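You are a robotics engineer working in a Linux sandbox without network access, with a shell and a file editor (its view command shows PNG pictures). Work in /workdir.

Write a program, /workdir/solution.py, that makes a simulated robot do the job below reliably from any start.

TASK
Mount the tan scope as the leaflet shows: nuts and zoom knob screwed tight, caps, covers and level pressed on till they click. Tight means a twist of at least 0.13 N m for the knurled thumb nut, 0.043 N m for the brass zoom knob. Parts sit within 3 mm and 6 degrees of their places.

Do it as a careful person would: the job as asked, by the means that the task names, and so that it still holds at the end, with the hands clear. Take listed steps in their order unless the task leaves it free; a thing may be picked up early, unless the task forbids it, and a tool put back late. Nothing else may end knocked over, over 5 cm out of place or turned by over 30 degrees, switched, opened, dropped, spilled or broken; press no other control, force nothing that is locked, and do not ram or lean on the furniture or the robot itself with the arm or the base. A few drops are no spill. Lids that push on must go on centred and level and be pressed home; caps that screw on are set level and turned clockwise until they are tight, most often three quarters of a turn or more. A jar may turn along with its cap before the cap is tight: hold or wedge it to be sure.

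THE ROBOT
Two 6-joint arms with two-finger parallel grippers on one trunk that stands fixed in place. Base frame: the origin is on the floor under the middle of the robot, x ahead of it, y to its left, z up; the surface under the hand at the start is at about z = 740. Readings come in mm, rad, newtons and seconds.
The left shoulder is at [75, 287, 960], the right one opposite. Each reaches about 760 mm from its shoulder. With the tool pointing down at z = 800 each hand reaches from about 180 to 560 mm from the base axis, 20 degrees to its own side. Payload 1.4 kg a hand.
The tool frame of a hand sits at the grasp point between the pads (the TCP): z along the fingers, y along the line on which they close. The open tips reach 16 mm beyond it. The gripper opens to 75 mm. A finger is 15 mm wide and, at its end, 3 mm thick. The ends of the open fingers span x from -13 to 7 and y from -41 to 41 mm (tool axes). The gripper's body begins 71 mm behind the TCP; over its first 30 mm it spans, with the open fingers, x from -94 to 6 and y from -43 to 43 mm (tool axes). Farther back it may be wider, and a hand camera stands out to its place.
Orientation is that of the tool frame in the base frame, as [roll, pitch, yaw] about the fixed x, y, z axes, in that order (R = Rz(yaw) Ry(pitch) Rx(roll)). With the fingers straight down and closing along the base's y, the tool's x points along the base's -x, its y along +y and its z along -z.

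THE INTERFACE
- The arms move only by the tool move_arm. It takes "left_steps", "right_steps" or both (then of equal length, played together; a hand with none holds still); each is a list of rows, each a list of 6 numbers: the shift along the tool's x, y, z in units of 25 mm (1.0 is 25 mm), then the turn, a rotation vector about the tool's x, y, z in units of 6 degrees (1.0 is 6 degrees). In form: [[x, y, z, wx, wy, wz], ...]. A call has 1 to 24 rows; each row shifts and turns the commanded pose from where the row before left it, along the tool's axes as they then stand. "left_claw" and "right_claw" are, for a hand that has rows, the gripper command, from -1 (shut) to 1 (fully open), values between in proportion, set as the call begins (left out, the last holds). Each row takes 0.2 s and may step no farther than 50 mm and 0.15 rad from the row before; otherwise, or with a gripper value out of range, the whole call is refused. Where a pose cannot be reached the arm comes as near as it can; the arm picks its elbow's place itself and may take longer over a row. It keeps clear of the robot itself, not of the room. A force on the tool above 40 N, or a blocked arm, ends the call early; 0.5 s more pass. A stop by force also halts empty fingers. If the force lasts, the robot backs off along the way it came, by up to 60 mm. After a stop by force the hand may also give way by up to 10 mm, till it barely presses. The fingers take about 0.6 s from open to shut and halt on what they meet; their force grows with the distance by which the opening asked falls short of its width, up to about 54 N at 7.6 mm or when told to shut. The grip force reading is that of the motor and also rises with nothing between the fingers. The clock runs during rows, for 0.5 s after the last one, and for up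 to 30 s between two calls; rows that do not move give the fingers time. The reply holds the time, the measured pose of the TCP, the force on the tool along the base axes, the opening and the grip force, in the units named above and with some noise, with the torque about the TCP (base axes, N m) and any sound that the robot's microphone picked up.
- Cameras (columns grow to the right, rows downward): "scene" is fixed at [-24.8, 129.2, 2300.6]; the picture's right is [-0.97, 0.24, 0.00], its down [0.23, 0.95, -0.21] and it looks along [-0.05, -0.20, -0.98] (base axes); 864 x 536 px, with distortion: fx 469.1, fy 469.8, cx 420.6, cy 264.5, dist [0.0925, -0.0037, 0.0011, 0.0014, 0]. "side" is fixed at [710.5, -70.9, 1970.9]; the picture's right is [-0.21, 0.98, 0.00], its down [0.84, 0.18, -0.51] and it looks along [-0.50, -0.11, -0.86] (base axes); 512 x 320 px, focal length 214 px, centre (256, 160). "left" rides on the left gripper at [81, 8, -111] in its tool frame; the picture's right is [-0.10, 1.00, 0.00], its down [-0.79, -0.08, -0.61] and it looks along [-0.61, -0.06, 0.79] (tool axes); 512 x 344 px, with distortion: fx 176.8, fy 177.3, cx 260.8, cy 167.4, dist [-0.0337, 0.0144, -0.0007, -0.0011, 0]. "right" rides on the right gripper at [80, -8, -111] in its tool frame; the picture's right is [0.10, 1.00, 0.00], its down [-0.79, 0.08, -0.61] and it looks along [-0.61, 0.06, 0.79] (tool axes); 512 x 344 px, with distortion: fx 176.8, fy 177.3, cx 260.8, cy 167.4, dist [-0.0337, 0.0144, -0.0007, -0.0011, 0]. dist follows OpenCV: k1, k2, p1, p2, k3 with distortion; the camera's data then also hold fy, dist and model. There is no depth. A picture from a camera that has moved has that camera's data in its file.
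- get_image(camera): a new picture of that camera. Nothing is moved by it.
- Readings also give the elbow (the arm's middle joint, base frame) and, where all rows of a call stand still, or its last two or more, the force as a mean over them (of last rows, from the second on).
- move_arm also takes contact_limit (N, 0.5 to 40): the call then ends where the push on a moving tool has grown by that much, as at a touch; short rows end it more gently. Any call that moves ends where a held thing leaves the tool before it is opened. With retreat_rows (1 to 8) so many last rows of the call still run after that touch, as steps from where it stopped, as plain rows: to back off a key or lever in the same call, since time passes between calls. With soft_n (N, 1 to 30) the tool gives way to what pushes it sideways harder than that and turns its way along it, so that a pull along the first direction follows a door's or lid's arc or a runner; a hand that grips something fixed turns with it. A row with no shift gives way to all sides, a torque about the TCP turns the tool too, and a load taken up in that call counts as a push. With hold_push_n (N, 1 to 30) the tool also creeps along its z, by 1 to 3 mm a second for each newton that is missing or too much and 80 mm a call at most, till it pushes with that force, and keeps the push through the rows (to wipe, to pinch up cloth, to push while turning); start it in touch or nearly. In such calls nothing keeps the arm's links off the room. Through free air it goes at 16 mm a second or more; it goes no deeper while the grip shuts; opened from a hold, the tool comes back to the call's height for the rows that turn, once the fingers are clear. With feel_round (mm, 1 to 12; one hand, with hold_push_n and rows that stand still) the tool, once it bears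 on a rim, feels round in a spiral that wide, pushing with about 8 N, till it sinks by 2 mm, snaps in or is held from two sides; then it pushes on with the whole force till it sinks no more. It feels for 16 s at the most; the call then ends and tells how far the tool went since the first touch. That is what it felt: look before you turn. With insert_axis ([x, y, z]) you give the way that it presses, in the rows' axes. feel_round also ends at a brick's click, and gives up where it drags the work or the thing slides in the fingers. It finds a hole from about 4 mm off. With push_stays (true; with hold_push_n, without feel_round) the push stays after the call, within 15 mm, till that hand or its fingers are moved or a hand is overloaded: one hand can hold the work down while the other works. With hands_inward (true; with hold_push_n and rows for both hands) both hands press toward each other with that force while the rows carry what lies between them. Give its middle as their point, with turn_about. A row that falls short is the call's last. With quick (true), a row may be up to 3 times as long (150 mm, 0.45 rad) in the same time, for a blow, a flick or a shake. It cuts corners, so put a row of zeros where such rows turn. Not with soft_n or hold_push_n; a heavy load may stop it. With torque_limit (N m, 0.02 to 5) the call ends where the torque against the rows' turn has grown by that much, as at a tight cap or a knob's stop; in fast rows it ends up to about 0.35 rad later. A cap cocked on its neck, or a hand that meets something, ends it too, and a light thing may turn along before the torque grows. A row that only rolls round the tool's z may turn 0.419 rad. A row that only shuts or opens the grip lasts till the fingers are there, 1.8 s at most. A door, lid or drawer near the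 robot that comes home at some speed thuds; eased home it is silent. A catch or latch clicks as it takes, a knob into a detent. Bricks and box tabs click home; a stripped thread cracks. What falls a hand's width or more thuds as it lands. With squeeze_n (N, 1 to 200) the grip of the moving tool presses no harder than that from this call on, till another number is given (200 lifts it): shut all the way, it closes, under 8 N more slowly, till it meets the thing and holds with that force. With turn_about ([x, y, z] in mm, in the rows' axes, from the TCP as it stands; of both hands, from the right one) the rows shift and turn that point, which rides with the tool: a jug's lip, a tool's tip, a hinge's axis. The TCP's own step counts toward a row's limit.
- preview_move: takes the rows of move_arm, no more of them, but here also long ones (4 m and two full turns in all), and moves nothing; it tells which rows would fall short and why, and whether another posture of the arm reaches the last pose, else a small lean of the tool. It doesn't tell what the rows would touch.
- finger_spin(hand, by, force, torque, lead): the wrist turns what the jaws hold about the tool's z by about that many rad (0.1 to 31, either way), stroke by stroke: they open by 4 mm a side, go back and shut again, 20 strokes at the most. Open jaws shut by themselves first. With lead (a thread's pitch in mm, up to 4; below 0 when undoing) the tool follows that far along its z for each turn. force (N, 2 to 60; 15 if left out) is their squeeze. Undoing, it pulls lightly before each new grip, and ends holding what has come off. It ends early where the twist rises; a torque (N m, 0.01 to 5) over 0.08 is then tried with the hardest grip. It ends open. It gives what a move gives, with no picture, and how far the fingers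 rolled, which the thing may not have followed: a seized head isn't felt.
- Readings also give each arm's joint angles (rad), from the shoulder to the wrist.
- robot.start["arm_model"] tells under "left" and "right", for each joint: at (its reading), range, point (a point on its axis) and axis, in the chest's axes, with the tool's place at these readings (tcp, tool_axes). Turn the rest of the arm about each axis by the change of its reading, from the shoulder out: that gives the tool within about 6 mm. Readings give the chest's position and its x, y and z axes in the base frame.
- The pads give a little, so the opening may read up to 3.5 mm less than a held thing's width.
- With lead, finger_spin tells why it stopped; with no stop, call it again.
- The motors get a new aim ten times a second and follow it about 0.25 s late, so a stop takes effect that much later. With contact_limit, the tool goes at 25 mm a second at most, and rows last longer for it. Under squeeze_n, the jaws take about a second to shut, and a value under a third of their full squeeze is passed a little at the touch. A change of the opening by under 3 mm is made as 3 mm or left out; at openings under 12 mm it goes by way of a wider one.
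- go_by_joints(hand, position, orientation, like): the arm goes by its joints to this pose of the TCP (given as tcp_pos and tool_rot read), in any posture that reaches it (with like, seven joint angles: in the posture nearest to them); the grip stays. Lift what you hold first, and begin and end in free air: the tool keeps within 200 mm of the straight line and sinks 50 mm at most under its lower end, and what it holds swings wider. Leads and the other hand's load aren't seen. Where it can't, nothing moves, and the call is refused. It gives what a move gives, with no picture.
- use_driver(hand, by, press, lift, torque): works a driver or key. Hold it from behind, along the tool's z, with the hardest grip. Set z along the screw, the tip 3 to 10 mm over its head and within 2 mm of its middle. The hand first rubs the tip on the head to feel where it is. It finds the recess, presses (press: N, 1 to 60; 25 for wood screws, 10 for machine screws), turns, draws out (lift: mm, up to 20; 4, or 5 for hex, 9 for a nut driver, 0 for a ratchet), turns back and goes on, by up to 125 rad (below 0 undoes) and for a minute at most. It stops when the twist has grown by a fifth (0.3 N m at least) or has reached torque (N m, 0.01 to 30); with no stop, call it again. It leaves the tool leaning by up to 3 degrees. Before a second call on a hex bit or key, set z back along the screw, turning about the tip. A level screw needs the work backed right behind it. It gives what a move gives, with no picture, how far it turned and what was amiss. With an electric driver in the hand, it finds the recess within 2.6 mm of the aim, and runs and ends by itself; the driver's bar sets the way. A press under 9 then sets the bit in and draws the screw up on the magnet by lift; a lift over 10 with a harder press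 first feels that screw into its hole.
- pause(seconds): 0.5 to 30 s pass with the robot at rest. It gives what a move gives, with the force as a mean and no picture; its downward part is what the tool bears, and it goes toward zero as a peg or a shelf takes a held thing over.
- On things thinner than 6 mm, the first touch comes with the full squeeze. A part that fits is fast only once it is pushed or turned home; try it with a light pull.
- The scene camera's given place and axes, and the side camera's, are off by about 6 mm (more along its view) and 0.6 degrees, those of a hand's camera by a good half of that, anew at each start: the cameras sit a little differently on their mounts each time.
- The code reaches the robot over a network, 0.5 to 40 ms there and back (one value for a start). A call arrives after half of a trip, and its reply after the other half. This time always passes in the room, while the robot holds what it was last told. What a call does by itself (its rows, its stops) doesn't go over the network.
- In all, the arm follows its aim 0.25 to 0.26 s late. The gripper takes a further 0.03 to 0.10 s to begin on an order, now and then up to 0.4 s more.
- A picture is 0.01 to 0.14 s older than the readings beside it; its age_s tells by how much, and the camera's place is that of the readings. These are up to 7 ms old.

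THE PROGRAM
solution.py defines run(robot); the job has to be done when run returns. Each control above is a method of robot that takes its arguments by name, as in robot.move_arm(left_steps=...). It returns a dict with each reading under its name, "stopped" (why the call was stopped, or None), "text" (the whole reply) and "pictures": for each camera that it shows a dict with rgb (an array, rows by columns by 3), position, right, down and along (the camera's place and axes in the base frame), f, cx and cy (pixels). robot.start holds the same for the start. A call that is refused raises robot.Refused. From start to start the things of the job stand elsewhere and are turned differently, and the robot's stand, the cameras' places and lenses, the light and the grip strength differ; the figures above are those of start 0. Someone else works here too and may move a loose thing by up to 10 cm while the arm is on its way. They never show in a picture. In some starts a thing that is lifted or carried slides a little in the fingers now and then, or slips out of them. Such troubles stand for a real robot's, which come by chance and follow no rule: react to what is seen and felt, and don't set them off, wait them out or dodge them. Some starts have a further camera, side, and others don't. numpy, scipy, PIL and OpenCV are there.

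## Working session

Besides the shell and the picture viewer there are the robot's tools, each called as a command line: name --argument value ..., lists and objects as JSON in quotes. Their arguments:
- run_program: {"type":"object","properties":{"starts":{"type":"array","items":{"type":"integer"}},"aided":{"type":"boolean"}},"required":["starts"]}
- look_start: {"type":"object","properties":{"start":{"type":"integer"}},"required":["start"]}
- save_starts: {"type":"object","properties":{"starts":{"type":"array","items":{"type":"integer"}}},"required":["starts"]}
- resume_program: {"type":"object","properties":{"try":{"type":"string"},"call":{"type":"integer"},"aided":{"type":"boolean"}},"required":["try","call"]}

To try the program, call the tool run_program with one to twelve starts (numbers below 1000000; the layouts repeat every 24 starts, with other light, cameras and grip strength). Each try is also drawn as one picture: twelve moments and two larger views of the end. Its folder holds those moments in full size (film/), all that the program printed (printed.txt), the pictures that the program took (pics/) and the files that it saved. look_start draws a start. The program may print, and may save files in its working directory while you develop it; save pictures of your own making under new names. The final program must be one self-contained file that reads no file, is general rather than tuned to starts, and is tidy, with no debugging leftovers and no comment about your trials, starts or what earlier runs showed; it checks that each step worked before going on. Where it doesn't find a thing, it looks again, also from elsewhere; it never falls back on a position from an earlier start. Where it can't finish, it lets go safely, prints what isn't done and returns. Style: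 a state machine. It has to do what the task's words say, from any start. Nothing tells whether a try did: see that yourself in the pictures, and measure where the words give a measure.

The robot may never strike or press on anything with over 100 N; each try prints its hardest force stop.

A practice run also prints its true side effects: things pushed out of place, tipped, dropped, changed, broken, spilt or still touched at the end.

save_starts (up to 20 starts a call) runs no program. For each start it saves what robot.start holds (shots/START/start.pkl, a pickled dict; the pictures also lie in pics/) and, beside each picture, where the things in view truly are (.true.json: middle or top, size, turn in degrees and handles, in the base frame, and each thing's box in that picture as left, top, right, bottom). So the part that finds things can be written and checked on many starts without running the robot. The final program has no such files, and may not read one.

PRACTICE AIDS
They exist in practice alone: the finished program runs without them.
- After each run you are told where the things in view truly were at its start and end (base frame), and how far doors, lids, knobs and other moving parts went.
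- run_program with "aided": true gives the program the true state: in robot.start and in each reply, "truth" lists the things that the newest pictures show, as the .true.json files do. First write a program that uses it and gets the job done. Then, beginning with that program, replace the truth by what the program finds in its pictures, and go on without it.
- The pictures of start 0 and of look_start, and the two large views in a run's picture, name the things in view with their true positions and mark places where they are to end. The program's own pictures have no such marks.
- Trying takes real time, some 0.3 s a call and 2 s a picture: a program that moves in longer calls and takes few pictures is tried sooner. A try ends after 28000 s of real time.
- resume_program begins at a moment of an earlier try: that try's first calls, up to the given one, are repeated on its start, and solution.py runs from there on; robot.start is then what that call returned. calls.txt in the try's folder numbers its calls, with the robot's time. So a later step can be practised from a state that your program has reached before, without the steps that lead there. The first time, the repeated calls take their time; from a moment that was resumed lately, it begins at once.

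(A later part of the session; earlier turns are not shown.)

run_program --starts '[0,3,4,8,9,10,13,14,15,16,20,22]' --aided true

```text
start 0: the program ran to its end; ended at 2479 s after 1608 calls; force stops 0; side effects: none; picture: runs/028_start0/film.png
truly, at the start (base frame, mm): tan scope middle [540.0, 135.0, 789.0], turned -90.0 degrees; plain ring strap middle [587.0, -173.0, 758.0], turned -99.0 degrees; ring strap with red seat middle [443.0, -225.0, 765.0], turned -87.0 degrees; knurled thumb nut middle [502.0, -493.0, 762.0], turned 58.0 degrees; knurled thumb nut middle [512.0, -150.0, 762.0], turned 86.0 degrees; knurled thumb nut middle [546.0, -479.0, 762.0], turned 15.0 degrees; knurled thumb nut middle [551.0, -215.0, 762.0], turned 106.0 degrees; red spirit level middle [583.0, -493.0, 761.0], turned 158.0 degrees; brass zoom knob middle [410.0, -450.0, 776.0], turned -90.0 degrees; large turret cap middle [326.0, 47.0, 762.0], turned -36.0 degrees; small turret cap middle [360.0, 201.0, 766.0], turned -90.0 degrees; big lens cover middle [356.0, -244.0, 781.0], turned 0.0 degrees; small lens cover middle [371.0, 284.0, 775.0], turned 0.0 degrees; scope mount jig middle [430.0, -80.0, 789.0], turned -90.0 degrees; green work board middle [430.0, -80.0, 761.0], turned -90.0 degrees
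truly, at the end (base frame, mm): tan scope middle [466.0, -204.0, 815.0], turned -83.0 degrees; plain ring strap middle [459.0, -153.0, 821.0], turned -83.0 degrees; ring strap with red seat middle [472.0, -256.0, 824.0], turned -83.0 degrees; knurled thumb nut middle [501.0, -252.0, 832.0], turned 171.0 degrees; knurled thumb nut middle [431.0, -156.0, 832.0], turned -159.0 degrees; knurled thumb nut middle [488.0, -149.0, 832.0], turned 131.0 degrees; knurled thumb nut middle [443.0, -259.0, 832.0], turned 154.0 degrees; red spirit level middle [472.0, -256.0, 843.0], turned -170.0 degrees; brass zoom knob middle [455.0, -113.0, 852.0], turned -34.0 degrees; large turret cap middle [466.0, -204.0, 841.0], turned -32.0 degrees; small turret cap middle [437.0, -208.0, 811.0], turned -83.0 degrees; big lens cover middle [445.0, -387.0, 761.0], turned -10.0 degrees; small lens cover middle [446.0, -45.0, 811.0], turned 7.0 degrees; scope mount jig middle [466.0, -204.0, 789.0], turned -83.0 degrees; brass rod guide middle [565.0, 445.0, 767.0], turned -90.0 degrees; patch tin middle [565.0, 540.0, 767.0], turned -90.0 degrees
Trouble: the left arm was stopped on its way
Trouble: the level doesn't stay on
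Trouble: the fingers missed the level
Trouble: the fingers missed the level
Not found: level
Not found: level
Not done: level

start 3: the program ran to its end; ended at 2291 s after 1766 calls; force stops 0; side effects: none; picture: runs/028_start3/film.png
truly, at the start (base frame, mm): tan scope middle [540.0, 285.0, 789.0], turned -90.0 degrees; plain ring strap middle [590.0, 9.0, 758.0], turned -26.0 degrees; ring strap with red seat middle [504.0, -92.0, 765.0], turned -84.0 degrees; knurled thumb nut middle [468.0, -189.0, 762.0], turned 91.0 degrees; knurled thumb nut middle [590.0, -88.0, 762.0], turned 98.0 degrees; knurled thumb nut middle [329.0, -252.0, 762.0], turned -67.0 degrees; knurled thumb nut middle [291.0, -41.0, 762.0], turned 71.0 degrees; red spirit level middle [476.0, -323.0, 761.0], turned 99.0 degrees; brass zoom knob middle [410.0, -300.0, 776.0], turned -90.0 degrees; large turret cap middle [293.0, 94.0, 762.0], turned -90.0 degrees; small turret cap middle [360.0, 351.0, 766.0], turned -90.0 degrees; big lens cover middle [356.0, -94.0, 781.0], turned 0.0 degrees; small lens cover middle [371.0, 434.0, 775.0], turned 0.0 degrees; scope mount jig middle [430.0, 70.0, 789.0], turned -90.0 degrees; green work board middle [430.0, 70.0, 761.0], turned -90.0 degrees
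truly, at the end (base frame, mm): tan scope middle [429.0, 71.0, 815.0], turned -90.0 degrees; plain ring strap middle [429.0, 122.0, 821.0], turned -90.0 degrees; ring strap with red seat middle [430.0, 18.0, 824.0], turned -90.0 degrees; knurled thumb nut middle [459.0, 18.0, 832.0], turned -176.0 degrees; knurled thumb nut middle [400.0, 122.0, 832.0], turned -139.0 degrees; knurled thumb nut middle [401.0, 18.0, 832.0], turned 116.0 degrees; knurled thumb nut middle [458.0, 122.0, 832.0], turned 143.0 degrees; red spirit level middle [430.0, 18.0, 842.0], turned 90.0 degrees; brass zoom knob middle [429.0, 163.0, 852.0], turned 47.0 degrees; large turret cap middle [429.0, 71.0, 841.0], turned 102.0 degrees; small turret cap middle [400.0, 71.0, 811.0], turned -90.0 degrees; big lens cover middle [430.0, -89.0, 811.0], turned 0.0 degrees; small lens cover middle [429.0, 232.0, 811.0], turned 0.0 degrees; brass rod guide middle [565.0, 595.0, 767.0], turned -90.0 degrees; patch tin middle [565.0, 690.0, 767.0], turned -90.0 degrees
Trouble: the near right nut doesn't go on

start 4: the program ran to its end; ended at 1999 s after 1403 calls; force stops 0; side effects: none; picture: runs/028_start4/film.png
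truly, at the start (base frame, mm): tan scope middle [540.0, 185.0, 789.0], turned -90.0 degrees; plain ring strap middle [471.0, -330.0, 762.0], turned 3.0 degrees; ring strap with red seat middle [366.0, -393.0, 765.0], turned 171.0 degrees; knurled thumb nut middle [357.0, -53.0, 762.0], turned 59.0 degrees; knurled thumb nut middle [266.0, -22.0, 755.0], turned -166.0 degrees; knurled thumb nut middle [468.0, -214.0, 762.0], turned 42.0 degrees; knurled thumb nut middle [553.0, -171.0, 762.0], turned -28.0 degrees; red spirit level middle [605.0, -359.0, 748.0], turned 28.0 degrees; brass zoom knob middle [410.0, -400.0, 776.0], turned -90.0 degrees; large turret cap middle [443.0, 233.0, 762.0], turned -141.0 degrees; small turret cap middle [360.0, 251.0, 766.0], turned -90.0 degrees; big lens cover middle [356.0, -194.0, 781.0], turned 0.0 degrees; small lens cover middle [371.0, 334.0, 775.0], turned 0.0 degrees; scope mount jig middle [430.0, -30.0, 789.0], turned -90.0 degrees; green work board middle [430.0, -30.0, 761.0], turned -90.0 degrees; brass rod guide middle [565.0, 495.0, 767.0], turned -90.0 degrees
truly, at the end (base frame, mm): tan scope middle [429.0, -28.0, 815.0], turned -89.0 degrees; plain ring strap middle [428.0, 22.0, 821.0], turned -89.0 degrees; ring strap with red seat middle [430.0, -81.0, 824.0], turned -89.0 degrees; knurled thumb nut middle [457.0, 23.0, 832.0], turned 18.0 degrees; knurled thumb nut middle [401.0, -82.0, 832.0], turned 139.0 degrees; knurled thumb nut middle [459.0, -81.0, 832.0], turned 131.0 degrees; knurled thumb nut middle [399.0, 22.0, 832.0], turned -177.0 degrees; red spirit level middle [430.0, -81.0, 842.0], turned 91.0 degrees; brass zoom knob middle [427.0, 64.0, 852.0], turned -20.0 degrees; large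 turret cap middle [429.0, -28.0, 841.0], turned 170.0 degrees; small turret cap middle [400.0, -29.0, 811.0], turned -89.0 degrees; big lens cover middle [432.0, -189.0, 811.0], turned 1.0 degrees; small lens cover middle [426.0, 132.0, 811.0], turned 1.0 degrees; brass rod guide middle [565.0, 495.0, 767.0], turned -90.0 degrees; patch tin middle [565.0, 590.0, 767.0], turned -90.0 degrees
Trouble: the large cap is held the wrong way round
Trouble: the left arm was stopped on its way

start 8: the program ran to its end; ended at 1611 s after 1137 calls; force stops 0; side effects: none; picture: runs/028_start8/film.png
truly, at the start (base frame, mm): tan scope middle [490.0, 285.0, 789.0], turned -90.0 degrees; plain ring strap middle [245.0, -183.0, 762.0], turned -152.0 degrees; ring strap with red seat middle [472.0, -61.0, 765.0], turned -158.0 degrees; knurled thumb nut middle [536.0, 74.0, 762.0], turned -49.0 degrees; knurled thumb nut middle [447.0, -297.0, 762.0], turned 23.0 degrees; knurled thumb nut middle [378.0, -347.0, 762.0], turned -29.0 degrees; knurled thumb nut middle [438.0, -348.0, 762.0], turned 8.0 degrees; red spirit level middle [296.0, -263.0, 761.0], turned -61.0 degrees; brass zoom knob middle [360.0, -300.0, 776.0], turned -90.0 degrees; large turret cap middle [227.0, 67.0, 762.0], turned -65.0 degrees; small turret cap middle [310.0, 351.0, 766.0], turned -90.0 degrees; big lens cover middle [306.0, -94.0, 781.0], turned 0.0 degrees; small lens cover middle [321.0, 434.0, 775.0], turned 0.0 degrees; scope mount jig middle [380.0, 70.0, 789.0], turned -90.0 degrees; green work board middle [380.0, 70.0, 761.0], turned -90.0 degrees
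truly, at the end (base frame, mm): tan scope middle [380.0, 71.0, 815.0], turned -90.0 degrees; plain ring strap middle [379.0, 123.0, 821.0], turned -90.0 degrees; ring strap with red seat middle [380.0, 18.0, 824.0], turned -90.0 degrees; knurled thumb nut middle [350.0, 123.0, 832.0], turned 62.0 degrees; knurled thumb nut middle [351.0, 19.0, 832.0], turned -175.0 degrees; knurled thumb nut middle [408.0, 123.0, 832.0], turned -102.0 degrees; knurled thumb nut middle [409.0, 19.0, 832.0], turned 103.0 degrees; red spirit level middle [380.0, 18.0, 842.0], turned -90.0 degrees; brass zoom knob middle [379.0, 163.0, 852.0], turned -56.0 degrees; large turret cap middle [379.0, 71.0, 841.0], turned -134.0 degrees; small turret cap middle [351.0, 71.0, 811.0], turned -90.0 degrees; big lens cover middle [381.0, -89.0, 811.0], turned 0.0 degrees; small lens cover middle [379.0, 231.0, 811.0], turned 0.0 degrees; brass rod guide middle [515.0, 595.0, 767.0], turned -90.0 degrees; patch tin middle [515.0, 690.0, 767.0], turned -90.0 degrees; wooden rod handle middle [660.0, 545.0, 811.0], turned -90.0 degrees
Trouble: no free way for the right hand
Trouble: the fingers can't get round the nut

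start 9: the program ran to its end; ended at 500 s after 253 calls; force stops 0; side effects: none; picture: runs/028_start9/film.png
truly, at the start (base frame, mm): tan scope middle [490.0, 185.0, 789.0], turned -90.0 degrees; plain ring strap middle [559.0, -472.0, 750.0], turned 1.0 degrees; ring strap with red seat middle [276.0, -288.0, 765.0], turned -142.0 degrees; knurled thumb nut middle [498.0, -101.0, 762.0], turned 50.0 degrees; knurled thumb nut middle [287.0, -149.0, 762.0], turned 75.0 degrees; knurled thumb nut middle [302.0, -31.0, 762.0], turned 41.0 degrees; knurled thumb nut middle [258.0, -353.0, 762.0], turned 99.0 degrees; red spirit level middle [402.0, -274.0, 761.0], turned 94.0 degrees; brass zoom knob middle [360.0, -400.0, 776.0], turned -90.0 degrees; large turret cap middle [239.0, 168.0, 762.0], turned 162.0 degrees; small turret cap middle [310.0, 251.0, 766.0], turned -90.0 degrees; big lens cover middle [306.0, -194.0, 781.0], turned 0.0 degrees; small lens cover middle [321.0, 334.0, 775.0], turned 0.0 degrees; scope mount jig middle [380.0, -30.0, 789.0], turned -90.0 degrees; green work board middle [380.0, -30.0, 761.0], turned -90.0 degrees
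truly, at the end (base frame, mm): tan scope middle [380.0, -29.0, 815.0], turned -90.0 degrees; plain ring strap middle [641.0, -477.0, 750.0], turned 0.0 degrees; ring strap with red seat middle [380.0, -82.0, 825.0], turned -90.0 degrees; knurled thumb nut middle [498.0, -101.0, 762.0], turned 50.0 degrees; knurled thumb nut middle [287.0, -149.0, 762.0], turned 75.0 degrees; knurled thumb nut middle [302.0, -31.0, 762.0], turned 41.0 degrees; knurled thumb nut middle [258.0, -353.0, 762.0], turned 99.0 degrees; red spirit level middle [402.0, -274.0, 761.0], turned 95.0 degrees; brass zoom knob middle [360.0, -400.0, 776.0], turned -90.0 degrees; large turret cap middle [239.0, 168.0, 762.0], turned 162.0 degrees; small turret cap middle [310.0, 251.0, 766.0], turned -90.0 degrees; big lens cover middle [306.0, -194.0, 781.0], turned 0.0 degrees; small lens cover middle [321.0, 334.0, 775.0], turned 0.0 degrees; brass rod guide middle [515.0, 495.0, 767.0], turned -90.0 degrees; patch tin middle [515.0, 590.0, 767.0], turned -90.0 degrees; yellow spout cap middle [610.0, 515.0, 772.0], turned -90.0 degrees
Not found: plain strap
Not found: plain strap
Not found: plain strap
Not found: plain strap
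Not done: plain strap
Not done: far right nut
Not done: far left nut
Not done: near right nut
Not done: near left nut
Not done: zoom knob
Not done: large cap
Not done: small cap
Not done: big cover
Not done: small cover
Not done: level

start 10: the program ran to its end; ended at 1577 s after 1071 calls; force stops 0; side effects: none; picture: runs/028_start10/film.png
truly, at the start (base frame, mm): tan scope middle [490.0, 85.0, 789.0], turned -90.0 degrees; plain ring strap middle [242.0, -183.0, 762.0], turned 46.0 degrees; ring strap with red seat middle [509.0, -115.0, 765.0], turned -85.0 degrees; knurled thumb nut middle [244.0, -392.0, 762.0], turned 90.0 degrees; knurled thumb nut middle [486.0, -276.0, 762.0], turned 30.0 degrees; knurled thumb nut middle [514.0, -398.0, 762.0], turned 15.0 degrees; knurled thumb nut middle [511.0, -180.0, 762.0], turned -50.0 degrees; red spirit level middle [529.0, -338.0, 761.0], turned -54.0 degrees; brass zoom knob middle [360.0, -500.0, 776.0], turned -90.0 degrees; large turret cap middle [274.0, -61.0, 762.0], turned 43.0 degrees; small turret cap middle [310.0, 151.0, 766.0], turned -90.0 degrees; big lens cover middle [306.0, -294.0, 781.0], turned 0.0 degrees; small lens cover middle [321.0, 234.0, 775.0], turned 0.0 degrees; scope mount jig middle [380.0, -130.0, 789.0], turned -90.0 degrees; green work board middle [380.0, -130.0, 761.0], turned -90.0 degrees; scope leaflet middle [688.0, -24.0, 873.0], turned -82.0 degrees
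truly, at the end (base frame, mm): tan scope middle [377.0, -132.0, 815.0], turned -88.0 degrees; plain ring strap middle [375.0, -79.0, 821.0], turned -88.0 degrees; ring strap with red seat middle [379.0, -183.0, 824.0], turned -88.0 degrees; knurled thumb nut middle [408.0, -182.0, 832.0], turned 143.0 degrees; knurled thumb nut middle [350.0, -184.0, 832.0], turned 128.0 degrees; knurled thumb nut middle [404.0, -78.0, 832.0], turned 147.0 degrees; knurled thumb nut middle [346.0, -80.0, 832.0], turned -142.0 degrees; red spirit level middle [379.0, -183.0, 842.0], turned -89.0 degrees; brass zoom knob middle [373.0, -40.0, 852.0], turned 42.0 degrees; large turret cap middle [377.0, -132.0, 841.0], turned -136.0 degrees; small turret cap middle [348.0, -133.0, 811.0], turned -88.0 degrees; big lens cover middle [383.0, -292.0, 811.0], turned 2.0 degrees; small lens cover middle [371.0, 29.0, 811.0], turned 2.0 degrees; patch tin middle [515.0, 490.0, 767.0], turned -90.0 degrees; brass rod guide middle [515.0, 395.0, 767.0], turned -90.0 degrees; yellow spout cap middle [610.0, 415.0, 772.0], turned -90.0 degrees

start 13: the program ran to its end; ended at 1730 s after 1170 calls; force stops 0; side effects: none; picture: runs/028_start13/film.png
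truly, at the start (base frame, mm): tan scope middle [540.0, 285.0, 789.0], turned -90.0 degrees; plain ring strap middle [301.0, -28.0, 762.0], turned -59.0 degrees; ring strap with red seat middle [451.0, -252.0, 765.0], turned -95.0 degrees; knurled thumb nut middle [316.0, -286.0, 762.0], turned 91.0 degrees; knurled thumb nut middle [341.0, -241.0, 762.0], turned 41.0 degrees; knurled thumb nut middle [581.0, -171.0, 762.0], turned 14.0 degrees; knurled thumb nut middle [579.0, -76.0, 762.0], turned -10.0 degrees; red spirit level middle [533.0, 26.0, 761.0], turned -78.0 degrees; brass zoom knob middle [410.0, -300.0, 776.0], turned -90.0 degrees; large turret cap middle [413.0, 491.0, 762.0], turned 36.0 degrees; small turret cap middle [360.0, 351.0, 766.0], turned -90.0 degrees; big lens cover middle [356.0, -94.0, 781.0], turned 0.0 degrees; small lens cover middle [371.0, 434.0, 775.0], turned 0.0 degrees; scope mount jig middle [430.0, 70.0, 789.0], turned -90.0 degrees; green work board middle [430.0, 70.0, 761.0], turned -90.0 degrees
truly, at the end (base frame, mm): tan scope middle [430.0, 74.0, 815.0], turned -90.0 degrees; plain ring strap middle [429.0, 123.0, 821.0], turned 90.0 degrees; ring strap with red seat middle [430.0, 20.0, 824.0], turned -90.0 degrees; knurled thumb nut middle [400.0, 123.0, 832.0], turned -111.0 degrees; knurled thumb nut middle [459.0, 19.0, 832.0], turned 142.0 degrees; knurled thumb nut middle [401.0, 19.0, 832.0], turned -154.0 degrees; knurled thumb nut middle [458.0, 123.0, 832.0], turned 176.0 degrees; red spirit level middle [430.0, 20.0, 842.0], turned 90.0 degrees; brass zoom knob middle [429.0, 166.0, 852.0], turned 41.0 degrees; large turret cap middle [429.0, 74.0, 841.0], turned -55.0 degrees; small turret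 cap middle [401.0, 73.0, 811.0], turned -90.0 degrees; big lens cover middle [431.0, -87.0, 811.0], turned 0.0 degrees; small lens cover middle [428.0, 234.0, 811.0], turned 0.0 degrees; brass rod guide middle [565.0, 595.0, 767.0], turned -90.0 degrees; patch tin middle [565.0, 690.0, 767.0], turned -90.0 degrees
Trouble: no free way for the right hand
Trouble: the nut slipped out

start 14: the program ran to its end; ended at 1711 s after 1202 calls; force stops 0; side effects: none; picture: runs/028_start14/film.png
truly, at the start (base frame, mm): tan scope middle [490.0, 85.0, 789.0], turned -90.0 degrees; plain ring strap middle [508.0, -302.0, 762.0], turned 77.0 degrees; ring strap with red seat middle [228.0, -445.0, 765.0], turned -22.0 degrees; knurled thumb nut middle [459.0, -573.0, 750.0], turned -178.0 degrees; knurled thumb nut middle [493.0, -233.0, 762.0], turned 56.0 degrees; knurled thumb nut middle [553.0, -59.0, 750.0], turned 35.0 degrees; knurled thumb nut middle [227.0, -110.0, 762.0], turned -46.0 degrees; red spirit level middle [521.0, -472.0, 761.0], turned -64.0 degrees; brass zoom knob middle [360.0, -500.0, 776.0], turned -90.0 degrees; large turret cap middle [233.0, -6.0, 762.0], turned 66.0 degrees; small turret cap middle [310.0, 151.0, 766.0], turned -90.0 degrees; big lens cover middle [306.0, -294.0, 781.0], turned 0.0 degrees; small lens cover middle [321.0, 234.0, 775.0], turned 0.0 degrees; scope mount jig middle [380.0, -130.0, 789.0], turned -90.0 degrees; green work board middle [380.0, -130.0, 761.0], turned -90.0 degrees; scope leaflet middle [697.0, -108.0, 873.0], turned -88.0 degrees
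truly, at the end (base frame, mm): tan scope middle [378.0, -129.0, 815.0], turned -88.0 degrees; plain ring strap middle [376.0, -78.0, 821.0], turned 92.0 degrees; ring strap with red seat middle [379.0, -183.0, 824.0], turned -88.0 degrees; knurled thumb nut middle [350.0, -183.0, 832.0], turned 114.0 degrees; knurled thumb nut middle [408.0, -181.0, 832.0], turned 158.0 degrees; knurled thumb nut middle [347.0, -79.0, 832.0], turned 121.0 degrees; knurled thumb nut middle [405.0, -77.0, 832.0], turned 88.0 degrees; red spirit level middle [379.0, -183.0, 842.0], turned -88.0 degrees; brass zoom knob middle [375.0, -37.0, 852.0], turned -45.0 degrees; large turret cap middle [378.0, -129.0, 841.0], turned -72.0 degrees; small turret cap middle [348.0, -130.0, 811.0], turned -88.0 degrees; big lens cover middle [382.0, -289.0, 811.0], turned 2.0 degrees; small lens cover middle [373.0, 31.0, 811.0], turned 2.0 degrees; patch tin middle [515.0, 490.0, 767.0], turned -90.0 degrees; brass rod guide middle [515.0, 395.0, 767.0], turned -90.0 degrees; scope mount jig middle [378.0, -130.0, 789.0], turned -88.0 degrees
Trouble: the left arm was stopped on its way

start 15: the program ran to its end; ended at 2116 s after 1366 calls; force stops 0; side effects: none; picture: runs/028_start15/film.png
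truly, at the start (base frame, mm): tan scope middle [540.0, 85.0, 789.0], turned -90.0 degrees; plain ring strap middle [347.0, -570.0, 750.0], turned 89.0 degrees; ring strap with red seat middle [257.0, -204.0, 753.0], turned 173.0 degrees; knurled thumb nut middle [566.0, -538.0, 762.0], turned -14.0 degrees; knurled thumb nut middle [478.0, -535.0, 762.0], turned 38.0 degrees; knurled thumb nut middle [292.0, -293.0, 762.0], turned -8.0 degrees; knurled thumb nut middle [602.0, -302.0, 750.0], turned 28.0 degrees; red spirit level middle [603.0, -227.0, 748.0], turned 116.0 degrees; brass zoom knob middle [410.0, -500.0, 776.0], turned -90.0 degrees; large turret cap middle [251.0, -115.0, 757.0], turned 87.0 degrees; small turret cap middle [360.0, 151.0, 766.0], turned -90.0 degrees; big lens cover middle [356.0, -294.0, 781.0], turned 0.0 degrees; small lens cover middle [371.0, 234.0, 775.0], turned 0.0 degrees; scope mount jig middle [430.0, -130.0, 789.0], turned -90.0 degrees; green work board middle [430.0, -130.0, 761.0], turned -90.0 degrees
truly, at the end (base frame, mm): tan scope middle [429.0, -130.0, 815.0], turned -89.0 degrees; plain ring strap middle [429.0, -79.0, 821.0], turned -89.0 degrees; ring strap with red seat middle [430.0, -183.0, 824.0], turned 91.0 degrees; knurled thumb nut middle [401.0, -182.0, 832.0], turned 109.0 degrees; knurled thumb nut middle [458.0, -78.0, 832.0], turned 106.0 degrees; knurled thumb nut middle [459.0, -182.0, 832.0], turned 141.0 degrees; knurled thumb nut middle [400.0, -78.0, 832.0], turned 65.0 degrees; red spirit level middle [430.0, -183.0, 842.0], turned 90.0 degrees; brass zoom knob middle [428.0, -38.0, 852.0], turned 61.0 degrees; large turret cap middle [429.0, -130.0, 841.0], turned -62.0 degrees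; small turret cap middle [400.0, -131.0, 811.0], turned -90.0 degrees; big lens cover middle [431.0, -290.0, 811.0], turned 1.0 degrees; small lens cover middle [428.0, 30.0, 811.0], turned 1.0 degrees; patch tin middle [565.0, 490.0, 767.0], turned -90.0 degrees; brass rod guide middle [565.0, 395.0, 767.0], turned -90.0 degrees; scope mount jig middle [429.0, -130.0, 789.0], turned -89.0 degrees
Trouble: the left arm was stopped on its way
Trouble: the fingers missed the small cap
Trouble: the right arm was stopped on its way

start 16: the program ran to its end; ended at 1631 s after 1183 calls; force stops 0; side effects: none; picture: runs/028_start16/film.png
truly, at the start (base frame, mm): tan scope middle [540.0, 135.0, 789.0], turned -90.0 degrees; plain ring strap middle [563.0, -195.0, 762.0], turned 34.0 degrees; ring strap with red seat middle [537.0, -97.0, 765.0], turned -78.0 degrees; knurled thumb nut middle [311.0, 12.0, 762.0], turned 11.0 degrees; knurled thumb nut middle [308.0, -405.0, 762.0], turned 17.0 degrees; knurled thumb nut middle [460.0, -389.0, 762.0], turned -27.0 degrees; knurled thumb nut middle [348.0, -197.0, 762.0], turned 105.0 degrees; red spirit level middle [518.0, -313.0, 761.0], turned 120.0 degrees; brass zoom knob middle [410.0, -450.0, 776.0], turned -90.0 degrees; large turret cap middle [425.0, 190.0, 762.0], turned 9.0 degrees; small turret cap middle [360.0, 201.0, 766.0], turned -90.0 degrees; big lens cover middle [356.0, -244.0, 781.0], turned 0.0 degrees; small lens cover middle [371.0, 284.0, 775.0], turned 0.0 degrees; scope mount jig middle [430.0, -80.0, 789.0], turned -90.0 degrees; green work board middle [430.0, -80.0, 761.0], turned -90.0 degrees
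truly, at the end (base frame, mm): tan scope middle [428.0, -82.0, 815.0], turned -89.0 degrees; plain ring strap middle [427.0, -29.0, 821.0], turned -89.0 degrees; ring strap with red seat middle [429.0, -133.0, 824.0], turned -89.0 degrees; knurled thumb nut middle [456.0, -28.0, 832.0], turned -168.0 degrees; knurled thumb nut middle [458.0, -132.0, 832.0], turned 132.0 degrees; knurled thumb nut middle [400.0, -133.0, 832.0], turned 159.0 degrees; knurled thumb nut middle [398.0, -29.0, 832.0], turned 134.0 degrees; red spirit level middle [429.0, -133.0, 842.0], turned 91.0 degrees; brass zoom knob middle [426.0, 10.0, 852.0], turned -32.0 degrees; large turret cap middle [428.0, -82.0, 841.0], turned -2.0 degrees; small turret cap middle [399.0, -83.0, 811.0], turned -89.0 degrees; big lens cover middle [431.0, -243.0, 811.0], turned 1.0 degrees; small lens cover middle [424.0, 78.0, 811.0], turned 1.0 degrees; brass rod guide middle [565.0, 445.0, 767.0], turned -90.0 degrees; patch tin middle [565.0, 540.0, 767.0], turned -90.0 degrees
Trouble: the fingers missed the small cap

start 20: the program ran to its end; ended at 1614 s after 1077 calls; force stops 0; side effects: none; picture: runs/028_start20/film.png
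truly, at the start (base frame, mm): tan scope middle [540.0, 185.0, 789.0], turned -90.0 degrees; plain ring strap middle [539.0, 4.0, 762.0], turned 94.0 degrees; ring strap with red seat middle [486.0, -313.0, 765.0], turned -16.0 degrees; knurled thumb nut middle [357.0, -367.0, 762.0], turned 64.0 degrees; knurled thumb nut middle [541.0, -155.0, 762.0], turned 71.0 degrees; knurled thumb nut middle [292.0, -264.0, 762.0], turned -32.0 degrees; knurled thumb nut middle [583.0, -246.0, 762.0], turned 56.0 degrees; red spirit level middle [464.0, -379.0, 761.0], turned 98.0 degrees; brass zoom knob middle [410.0, -400.0, 776.0], turned -90.0 degrees; large turret cap middle [357.0, 424.0, 757.0], turned 167.0 degrees; small turret cap middle [360.0, 251.0, 766.0], turned -90.0 degrees; big lens cover middle [356.0, -194.0, 781.0], turned 0.0 degrees; small lens cover middle [371.0, 334.0, 775.0], turned 0.0 degrees; scope mount jig middle [430.0, -30.0, 789.0], turned -90.0 degrees; green work board middle [430.0, -30.0, 761.0], turned -90.0 degrees; brass rod guide middle [565.0, 495.0, 767.0], turned -90.0 degrees
truly, at the end (base frame, mm): tan scope middle [428.0, -30.0, 815.0], turned -89.0 degrees; plain ring strap middle [427.0, 22.0, 821.0], turned 91.0 degrees; ring strap with red seat middle [429.0, -83.0, 824.0], turned 91.0 degrees; knurled thumb nut middle [456.0, 22.0, 832.0], turned 148.0 degrees; knurled thumb nut middle [398.0, 21.0, 832.0], turned -163.0 degrees; knurled thumb nut middle [458.0, -82.0, 832.0], turned 125.0 degrees; knurled thumb nut middle [400.0, -83.0, 832.0], turned 123.0 degrees; red spirit level middle [429.0, -83.0, 842.0], turned 90.0 degrees; brass zoom knob middle [426.0, 62.0, 852.0], turned 42.0 degrees; large turret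 cap middle [428.0, -30.0, 841.0], turned 167.0 degrees; small turret cap middle [399.0, -31.0, 811.0], turned -89.0 degrees; big lens cover middle [431.0, -190.0, 811.0], turned 1.0 degrees; small lens cover middle [425.0, 130.0, 811.0], turned 1.0 degrees; brass rod guide middle [565.0, 495.0, 767.0], turned -90.0 degrees; patch tin middle [565.0, 590.0, 767.0], turned -90.0 degrees

start 22: the program ran to its end; ended at 1908 s after 1339 calls; force stops 0; side effects: none; picture: runs/028_start22/film.png
truly, at the start (base frame, mm): tan scope middle [540.0, 285.0, 789.0], turned -90.0 degrees; plain ring strap middle [554.0, -27.0, 762.0], turned -165.0 degrees; ring strap with red seat middle [579.0, -237.0, 762.0], turned -111.0 degrees; knurled thumb nut middle [289.0, -189.0, 762.0], turned -63.0 degrees; knurled thumb nut middle [577.0, -309.0, 762.0], turned 39.0 degrees; knurled thumb nut middle [357.0, -5.0, 762.0], turned 68.0 degrees; knurled thumb nut middle [564.0, -93.0, 762.0], turned 0.0 degrees; red spirit level middle [462.0, -145.0, 761.0], turned 170.0 degrees; brass zoom knob middle [410.0, -300.0, 776.0], turned -90.0 degrees; large turret cap middle [598.0, 235.0, 757.0], turned 96.0 degrees; small turret cap middle [360.0, 351.0, 766.0], turned -90.0 degrees; big lens cover middle [356.0, -94.0, 781.0], turned 0.0 degrees; small lens cover middle [371.0, 434.0, 775.0], turned 0.0 degrees; scope mount jig middle [430.0, 70.0, 789.0], turned -90.0 degrees; green work board middle [430.0, 70.0, 761.0], turned -90.0 degrees
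truly, at the end (base frame, mm): tan scope middle [430.0, 70.0, 815.0], turned -90.0 degrees; plain ring strap middle [430.0, 122.0, 821.0], turned -90.0 degrees; ring strap with red seat middle [431.0, 18.0, 824.0], turned -90.0 degrees; knurled thumb nut middle [460.0, 19.0, 832.0], turned 1.0 degrees; knurled thumb nut middle [401.0, 122.0, 832.0], turned 146.0 degrees; knurled thumb nut middle [459.0, 123.0, 832.0], turned 180.0 degrees; knurled thumb nut middle [402.0, 18.0, 832.0], turned -168.0 degrees; red spirit level middle [431.0, 18.0, 842.0], turned -89.0 degrees; brass zoom knob middle [430.0, 162.0, 852.0], turned 26.0 degrees; large turret cap middle [430.0, 70.0, 841.0], turned 98.0 degrees; small turret cap middle [401.0, 70.0, 811.0], turned -90.0 degrees; big lens cover middle [431.0, -90.0, 811.0], turned 0.0 degrees; small lens cover middle [430.0, 231.0, 811.0], turned 0.0 degrees; brass rod guide middle [565.0, 595.0, 767.0], turned -90.0 degrees; patch tin middle [565.0, 690.0, 767.0], turned -90.0 degrees
Trouble: no free way for the right hand
Trouble: the right arm was stopped on its way
Trouble: the fingers missed the small cap
```

```bash
cd /workdir; grep -nE "STATE choose|TROUBLE|ENTER.*(cover|level|cap)|heard|   ! " runs/028_start0/log.txt | tail -52 | cut -c1-190
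```

```text
564:   ! 519 right stopped in row 15 (right hand): the torque grew by the amount asked; the commanded pose is now the measured on []
570:   ! 525 right stopped in row 22 (right hand): the torque grew by the amount asked; the commanded pose is now the measured on []
576:   ! 531 right stopped in row 6 (right hand): the torque grew by the amount asked; the commanded pose is now the measured one []
581:   ! 536 right stopped in row 7 (right hand): the torque grew by the amount asked; the commanded pose is now the measured one []
586:STATE choose near right nut call 539 t 747 cpu 143
627:STATE choose near right nut call 571 t 782 cpu 149
725:   ! 666 right stopped in row 16 (right hand): the torque grew by the amount asked; the commanded pose is now the measured on []
731:   ! 672 right stopped in row 10 (right hand): the torque grew by the amount asked; the commanded pose is now the measured on []
736:   ! 676 right stopped in row 5 (right hand): the torque grew by the amount asked; the commanded pose is now the measured one []
741:STATE choose near left nut call 679 t 963 cpu 157
793:STATE choose near left nut call 718 t 1001 cpu 163
887:   ! 811 right stopped in row 15 (right hand): the torque grew by the amount asked; the commanded pose is now the measured on []
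893:   ! 818 right stopped in row 17 (right hand): the torque grew by the amount asked; the commanded pose is now the measured on []
899:   ! 825 right stopped in row 4 (right hand): the torque grew by the amount asked; the commanded pose is now the measured one []
904:   ! 830 right stopped in row 4 (right hand): the torque grew by the amount asked; the commanded pose is now the measured one []
909:STATE choose zoom knob call 833 t 1182 cpu 171
1007:   ! 927 left stopped in row 10 (left hand): the torque grew by the amount asked; the commanded pose is now the measured one []
1013:   ! 933 left stopped in row 6 (left hand): the torque grew by the amount asked; the commanded pose is now the measured one []
1018:   ! 937 left stopped in row 4 (left hand): the torque grew by the amount asked; the commanded pose is now the measured one []
1023:STATE choose large cap call 940 t 1366 cpu 180
1088:   ! 1000 right  ['heard: snap']
1092:  ENTER large cap True aim [ 0. -0.] h -1.9
1098:STATE choose small cap call 1007 t 1432 cpu 187
1120:   ! 1018 left stopped in row 5 (left hand): the held thing left the tool; the commanded pose is now the measured one ['heard: thud']
1121:TROUBLE carry the left arm was stopped on its way
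1131:STATE choose small cap call 1025 t 1459 cpu 193
1173:STATE choose small cap call 1055 t 1502 cpu 204
1222:STATE choose small cap call 1088 t 1538 cpu 210
1269:   ! 1126 left  ['heard: snap']
1271:  ENTER small cap True aim [-0. -0.] h -3.3
1276:STATE choose big cover call 1131 t 1587 cpu 214
1351:   ! 1200 right  ['heard: snap']
1353:  ENTER big cover True aim [0. 0.] h -5.8
1358:STATE choose small cover call 1205 t 1670 cpu 220
1411:   ! 1246 left  ['heard: snap']
1413:  ENTER small cover True aim [0. 0.] h -5.0
1418:STATE choose level call 1251 t 1726 cpu 224
1452:STATE choose level call 1282 t 1759 cpu 227
1491:   ! 1313 right  ['heard: snap']
1493:  ENTER level True aim [-0. -0.] h -1.6
1495:   ! 1314 right  ['heard: pop']
1511:TROUBLE release the level doesn't stay on
1542:   ! 1346 right  ['heard: pop']
1578:STATE choose level call 1374 t 1901 cpu 266
1626:STATE choose level call 1411 t 2000 cpu 303
1635:TROUBLE grasp the fingers missed the level
1681:STATE choose level call 1458 t 2110 cpu 340
1690:TROUBLE grasp the fingers missed the level
1744:STATE choose level call 1512 t 2236 cpu 385
1795:STATE choose level call 1554 t 2343 cpu 420
1837:STATE choose level call 1589 t 2435 cpu 451
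1860:STATE choose level call 1607 t 2475 cpu 461
```

View /workdir/runs/028_start0/film.png

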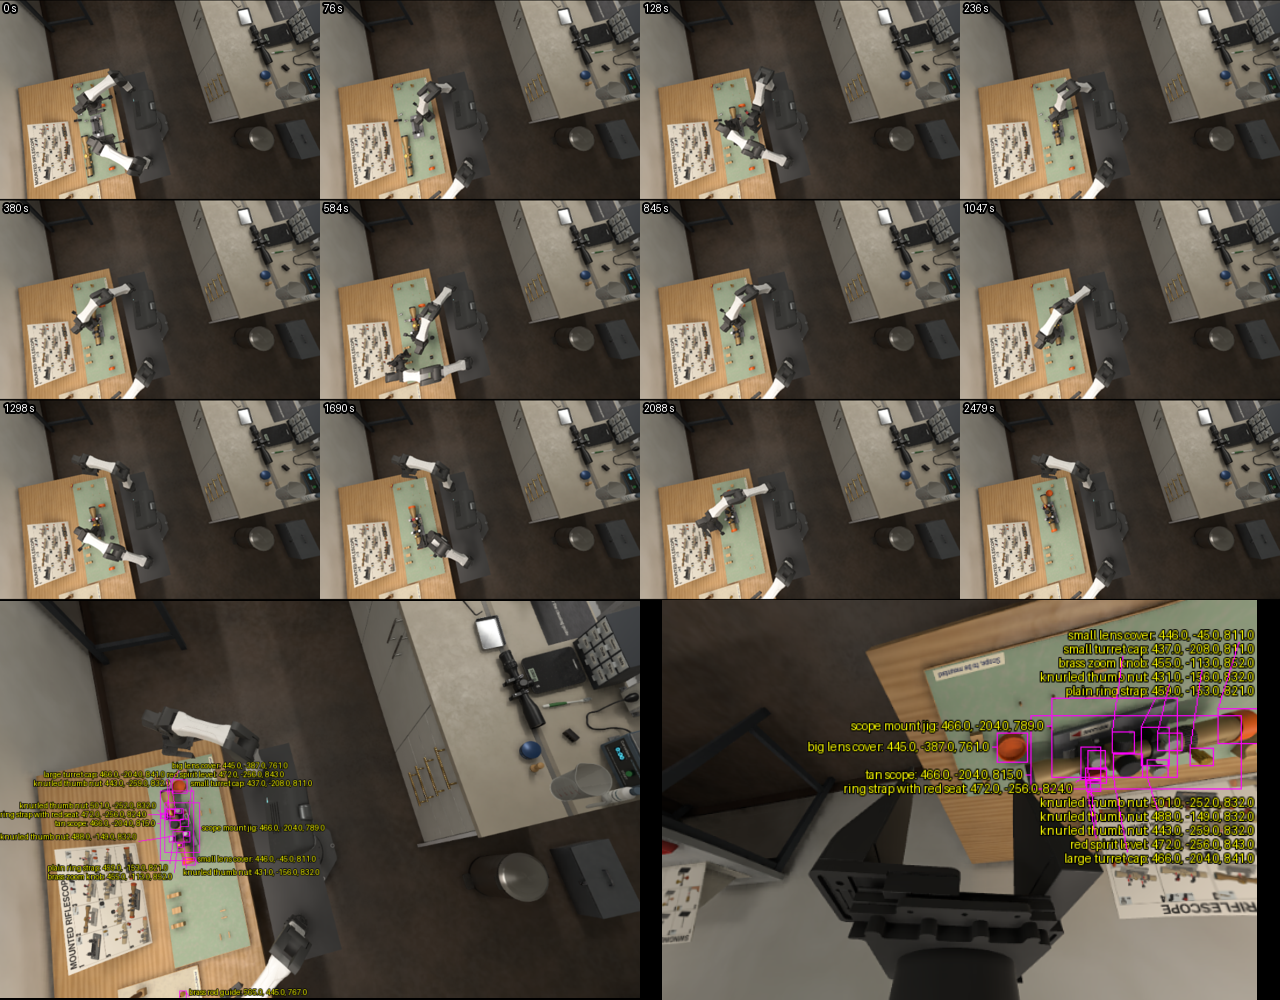

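```bash
cd /workdir; sed -n '1452,1454p;1476,1560p' runs/028_start0/log.txt | sed -E 's/(look [0-9]+ [a-z]+ \[[^]]*\]).*(jig \[.*)/\1 \2/' | grep -v judge | cut -c1-165
```

```text
STATE choose level call 1282 t 1759 cpu 227
  plan level [  59. -226.   -0.] right Seat cost 2.3 (0.6 0.5 1.2) w 15.2 take z,x [-0.01 -0.   -1.  ] [-0.85  0.52  0.01] leave [-0.01  0.   -1.  ] [-1.   -0.01  0.
STATE approach level call 1282 t 1759 cpu 227
   look 1297 left [1.0 -1.0 1.3|-0.3 0.1 -0.3] jig [-2.8 -1.2 0.6|-0.1 -0.1 1.6] 0.5s
   settle 0.8 in 2 trim [0.7 -0.3 1.3|0.2 -0.0 -0.0]
   look 1300 right [0.5 -0.4 -0.0|0.0 -0.0 -0.1] jig [-2.8 -1.0 0.6|-0.0 -0.1 1.6] 0.4s
    held [-0.4 -0.0 -2.9|0.3 -0.2 -0.0] bel [ -1.9 -54.5 101.8] true [ -1 -54 102] y-88 t0
   look 1301 left [-0.1 0.1 -0.0|0.1 0.1 0.0] jig [-2.8 -0.9 0.6|-0.0 -0.1 1.6] 0.5s
   settle 0.5 in 2 trim [0.1 0.1 1.2|-0.0 -0.3 -0.2]
   cmd 1304 h 10.3 f 0 off [-0.6 -0.4 10.1] rot [-0.   0.  -0.1] F [ 2.  0. -0.] bel [ -2.2 -54.2  99.3] true [ -2 -54  99] y-89 t1
   cmd 1305 h 7.8 f 0 off [0.2 0.2 8.8] rot [-0.  -0.2 -0.1] F [3. 1. 0.] bel [ -1.4 -53.6  98. ] true [ -1 -53  98] y-89 t1
   cmd 1306 h 5.4 f 0 off [ 0.3 -0.2  6.6] rot [ 0.  -0.3 -0.3] F [-0.  0.  2.] bel [ -1.3 -54.   95.8] true [ -1 -53  96] y-89 t1
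   cmd 1307 h 2.9 f 0 off [0.5 0.  4.8] rot [ 0.  -0.2 -0.3] F [1. 1. 2.] bel [ -1.1 -53.8  94. ] true [ -1 -53  94] y-89 t1
   cmd 1308 h 0.4 f 0 off [0.4 0.5 1.8] rot [ 0.1 -0.2 -0.2] F [2. 1. 1.] bel [ -1.3 -53.2  91. ] true [ -1 -53  91] y-89 t1
   cmd 1309 h -2.1 f 0 off [0.3 0.4 1.3] rot [ 0.1 -0.2 -0.2] F [4. 2. 7.] bel [ -1.4 -53.3  90.5] true [ -1 -53  91] y-89 t1
   cmd 1310 h -4.5 f 0 off [0.2 0.3 0.6] rot [ 0.  -0.2 -0.2] F [ 5.  1. 10.] bel [ -1.4 -53.5  89.8] true [ -1 -53  91] y-89 t1
   cmd 1311 h -0.4 f 7 off [ 0.4 -0.2  0.4] rot [ 0.  -0.2 -0.3] F [ 0. -0. 10.] bel [ -1.3 -53.9  89.6] true [ -1 -53  91] y-89 t1
   cmd 1312 h -0.6 f 10 off [ 0.1  0.2 -0.3] rot [ 0.  -0.2 -0.3] F [-0. -1. 13.] bel [ -1.5 -53.6  88.9] true [ -1 -53  90] y-89 t1
   ! 1313 right  ['heard: snap']
   cmd 1313 h -1.3 f 13 off [ 0.2  0.1 -1.6] rot [-0.  -0.3 -0.3] F [ 5.  1. 19.] bel [ -1.4 -53.7  87.6] true [ -1 -53  90] y-89 t1
  ENTER level True aim [-0. -0.] h -1.6
STATE release level call 1313 t 1790 cpu 230
   ! 1314 right  ['heard: pop']
   fingers 1314 28.2 -> 27.8 0.0
   cmd 1315 h 1.0 f 0 off [-0.   0.5  0.3] rot [ 0.1 -0.4 -0.2] F [ 1.  0. -1.] bel [ -1.7 -53.3  89.5] true [ -1 -53  91] y-89 t0
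   fingers 1316 0 -> 18.8 54.4
   cmd 1317 h -0.6 f 7 off [ 0.1  0.3 -1.6] rot [ 0.1 -0.4 -0. ] F [-0.  1.  8.] bel [ -1.5 -53.5  87.6] true [ -1 -53  91] y-89 t0
   cmd 1318 h -2.0 f 10 off [ 0.3 -0.2 -2.3] rot [-0.  -0.3 -0.1] F [ 2.  0. 13.] bel [ -1.3 -54.   86.9] true [ -1 -53  91] y-89 t0
   cmd 1319 h -2.0 f 13 off [ 0.2 -0.3 -2.7] rot [-0.  -0.3 -0.1] F [-1. -0. 15.] bel [ -1.5 -54.1  86.4] true [ -1 -53  91] y-89 t0
   cmd 1320 h -2.0 f 16 off [ 0.3 -0.1 -3.3] rot [ 0.1 -0.4 -0.1] F [ 3.  1. 21.] bel [ -1.4 -53.9  85.9] true [ -1 -53  91] y-89 t0
   cmd 1321 h -2.0 f 19 off [-0.1 -0.2 -4.1] rot [ 0.1 -0.4 -0. ] F [-1. -0. 23.] bel [ -1.8 -54.   85.1] true [ -1 -53  91] y-89 t0
   cmd 1322 h -2.0 f 22 off [-0.7  0.5 -4.7] rot [ 0.2 -0.2  0.1] F [-1. -1. 26.] bel [ -2.3 -53.4  84.5] true [ -1 -53  91] y-89 t0
   cmd 1323 h -2.0 f 25 off [-2.2 -0.2 -6. ] rot [0.1 0.2 0.1] F [-0. -1. 27.] bel [ -3.7 -54.1  83.2] true [ -1 -53  91] y-89 t0
   cmd 1324 h -2.0 f 28 off [-2.1 -0.1 -6.8] rot [-0.   0.4  0.1] F [ 1. -1. 30.] bel [ -3.7 -54.   82.4] true [ -1 -53  91] y-89 t0
   cmd 1325 h -2.0 f 31 off [-2.7 -0.4 -8.8] rot [-0.1  0.6  0.1] F [-1. -2. 29.] bel [ -4.2 -54.2  80.4] true [ -1 -53  91] y-89 t0
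   cmd 1326 h -2.0 f 21 off [-1.4  0.1 -4.9] rot [0.1 0.  0.2] F [ 2. -0. 24.] bel [ -3.  -53.7  84.3] true [ -1 -53  91] y-89 t0
   cmd 1327 h -2.0 f 12 off [-0.2  0.6 -2.9] rot [0.2 0.1 0.1] F [ 3.  0. 14.] bel [ -1.8 -53.2  86.3] true [ -1 -53  91] y-89 t0
   cmd 1328 h -2.0 f 3 off [ 0.2  0.5 -1.5] rot [ 0.1 -0.1  0. ] F [ 3. -1.  6.] bel [ -1.4 -53.3  87.7] true [ -1 -53  91] y-89 t0
TROUBLE release the level doesn't stay on
STATE recover level call 1328 t 1804 cpu 231
   cmd 1329 h 0.9 f 0 off [ 0.3  0.7 -0.4] rot [-0.  -0.3  0.1] F [ 4. -0. -0.] bel [ -1.4 -53.1  88.8] true [ -1 -53  91] y-89 t0
   cmd 1330 h 3.3 f 0 off [ 0.1  1.2 -0. ] rot [-0.  -0.1  0.1] F [ 1.  1. -5.] bel [ -1.6 -52.6  89.1] true [ -1 -53  91] y-89 t0
   cmd 1331 h 5.7 f 0 off [-0.2  0.8  0.4] rot [-0.   0.1  0.1] F [ -4.  -1. -10.] bel [ -1.8 -53.   89.6] true [ -1 -53  91] y-89 t0
STATE set_aside level call 1332 t 1810 cpu 231
   look 1334 right [8.7 7.6 4.6|0.2 -0.3 -1.1] jig [-2.8 -0.9 0.7|-0.0 -0.1 1.6] 0.5s
    held [0.1 -0.0 -3.3|0.3 -0.7 0.0] bel [  43.7 -146.1   84.3] true [  36 -146   93] y-125 t20
   settle 99.4 in 0 trim [0.4 0.3 1.4|-0.0 -0.3 -0.1]
   look 1335 right [-1.8 1.9 2.8|0.2 -0.1 0.2] jig [-2.8 -0.8 0.7|-0.0 -0.1 1.6] 0.5s
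    held [0.2 -0.0 -3.3|0.3 -1.1 0.1] bel [  41.8 -143.9   87.1] true [  36 -146   93] y-126 t20
   settle 103.0 in 0 trim [0.4 0.3 1.4|-0.0 -0.3 -0.1]
   look 1336 right [-1.4 -0.4 1.8|0.3 -0.1 0.2] jig [-2.8 -0.8 0.7|-0.0 -0.1 1.6] 0.5s
    held [0.3 0.0 -3.2|0.3 -1.3 0.2] bel [  40.3 -144.2   89. ] true [  36 -146   93] y-126 t20
   settle 104.3 in 0 trim [0.4 0.3 1.4|-0.0 -0.3 -0.1]
   look 1337 right [-1.3 -0.5 1.1|0.3 -0.1 0.2] jig [-2.8 -0.8 0.7|-0.0 -0.1 1.6] 0.5s
    held [0.3 0.0 -3.2|0.3 -1.5 0.2] bel [  39.  -144.6   90.1] true [  36 -146   93] y-126 t20
   settle 104.9 in 0 trim [0.4 0.3 1.4|-0.0 -0.3 -0.1]
   look 1338 right [-0.7 -0.2 0.4|0.1 -0.0 0.0] jig [-2.8 -0.8 0.7|-0.0 -0.1 1.6] 0.5s
    held [0.3 0.0 -3.2|0.3 -1.6 0.2] bel [  38.3 -144.8   90.5] true [  36 -146   93] y-126 t20
   settle 105.2 in 0 trim [0.4 0.3 1.4|-0.0 -0.3 -0.1]
   cmd 1339 h 78.9 f 0 off [-11.6  50.   88.3] rot [11.8  2.5 -2.7] F [-6. 17.  6.] bel [  46.4 -177.4   97.9] true [  42 -179   93] y-123 t12
   cmd 1340 h 87.3 f 0 off [-13.1  54.1  84.3] rot [ 0.1 -0.4 -0.1] F [ 2.  4. 15.] bel [  44.3 -171.3   94.2] true [  41 -177   90] y-120 t2
   fingers 1341 28.2 -> 28.0 0.6
   look 1343 right [-2.4 -7.3 -3.7|-0.4 0.2 0.3] jig [-2.8 -0.8 0.7|-0.0 -0.1 1.6] 0.3s
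  confirm level False True bel [  60.  -225.    10.1] true [  41 -177   91] y-170 t0 0.2s
STATE search level call 1343 t 1823 cpu 234
   vantage ('right', array([ 489., -313.,  872.]), array([ 0.,  0., -1.])) 0.1s
   look 1345 right [-1.4 -1.1 -0.4|0.1 -0.1 -0.1] jig [-2.8 -0.8 0.7|-0.0 -0.1 1.6] 0.4s
   vantage ('right', array([ 410., -388.,  824.]), array([ 0.6 ,  0.68, -0.43])) 0.1s
   ! 1346 right  ['heard: pop']
   look 1347 right [-2.3 -3.2 -0.4|0.2 0.4 0.1] jig [-2.8 -0.8 0.7|-0.0 -0.1 1.6] 0.3s
  discover 3 False ['level'] 2.3s | []
   vantage ('left', array([354., 130., 915.]), array([ 0.,  0., -1.])) 0.0s
   look 1350 left [-2.9 -3.0 0.6|-0.1 0.1 0.1] jig [-2.8 -0.8 0.7|-0.0 -0.1 1.6] 0.6s
   vantage ('left', array([483., 127., 902.]), array([ 0.34,  0.  , -0.94])) 0.0s
   look 1352 left [2.0 -1.1 0.1|-0.2 -0.1 -0.1] jig [-2.8 -0.8 0.7|-0.0 -0.1 1.6] 0.3s
   vantage ('right', array([ 372., -312.,  915.]), array([-0.17,  0.  , -0.98])) 0.0s
   look 1355 right [-1.2 -1.5 0.9|0.1 -0.1 0.1] jig [-2.8 -0.8 0.7|-0.0 -0.1 1.6] 0.5s
   vantage ('right', array([ 497., -316.,  912.]), array([ 0.17,  0.  , -0.98])) 0.0s
   look 1357 right [-0.1 -0.5 0.4|-0.0 -0.0 -0.1] jig [-2.8 -0.8 0.7|-0.0 -0.1 1.6] 0.3s
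  discover 6 False ['level'] 5.4s | []
   vantage ('right', array([ 564., -457.,  855.]), array([ 0.34,  0.  , -0.94])) 0.0s
   look 1359 right [-0.2 -1.8 -0.2|0.1 0.0 -0.2] jig [-2.8 -0.7 0.7|-0.0 -0.1 1.6] 0.1s
  discover 3 False ['level'] 1.3s | []
   vantage ('right', array([ 449., -453.,  858.]), array([ 0.,  0., -1.])) 0.0s
   look 1361 right [-0.7 -0.6 -0.4|0.2 -0.1 0.1] jig [-2.8 -0.7 0.7|-0.0 -0.1 1.6] 0.1s
  discover 4 False ['level'] 2.5s | []
   vantage ('right', array([ 316., -450.,  856.]), array([-0.17,  0.  , -0.98])) 0.0s
```

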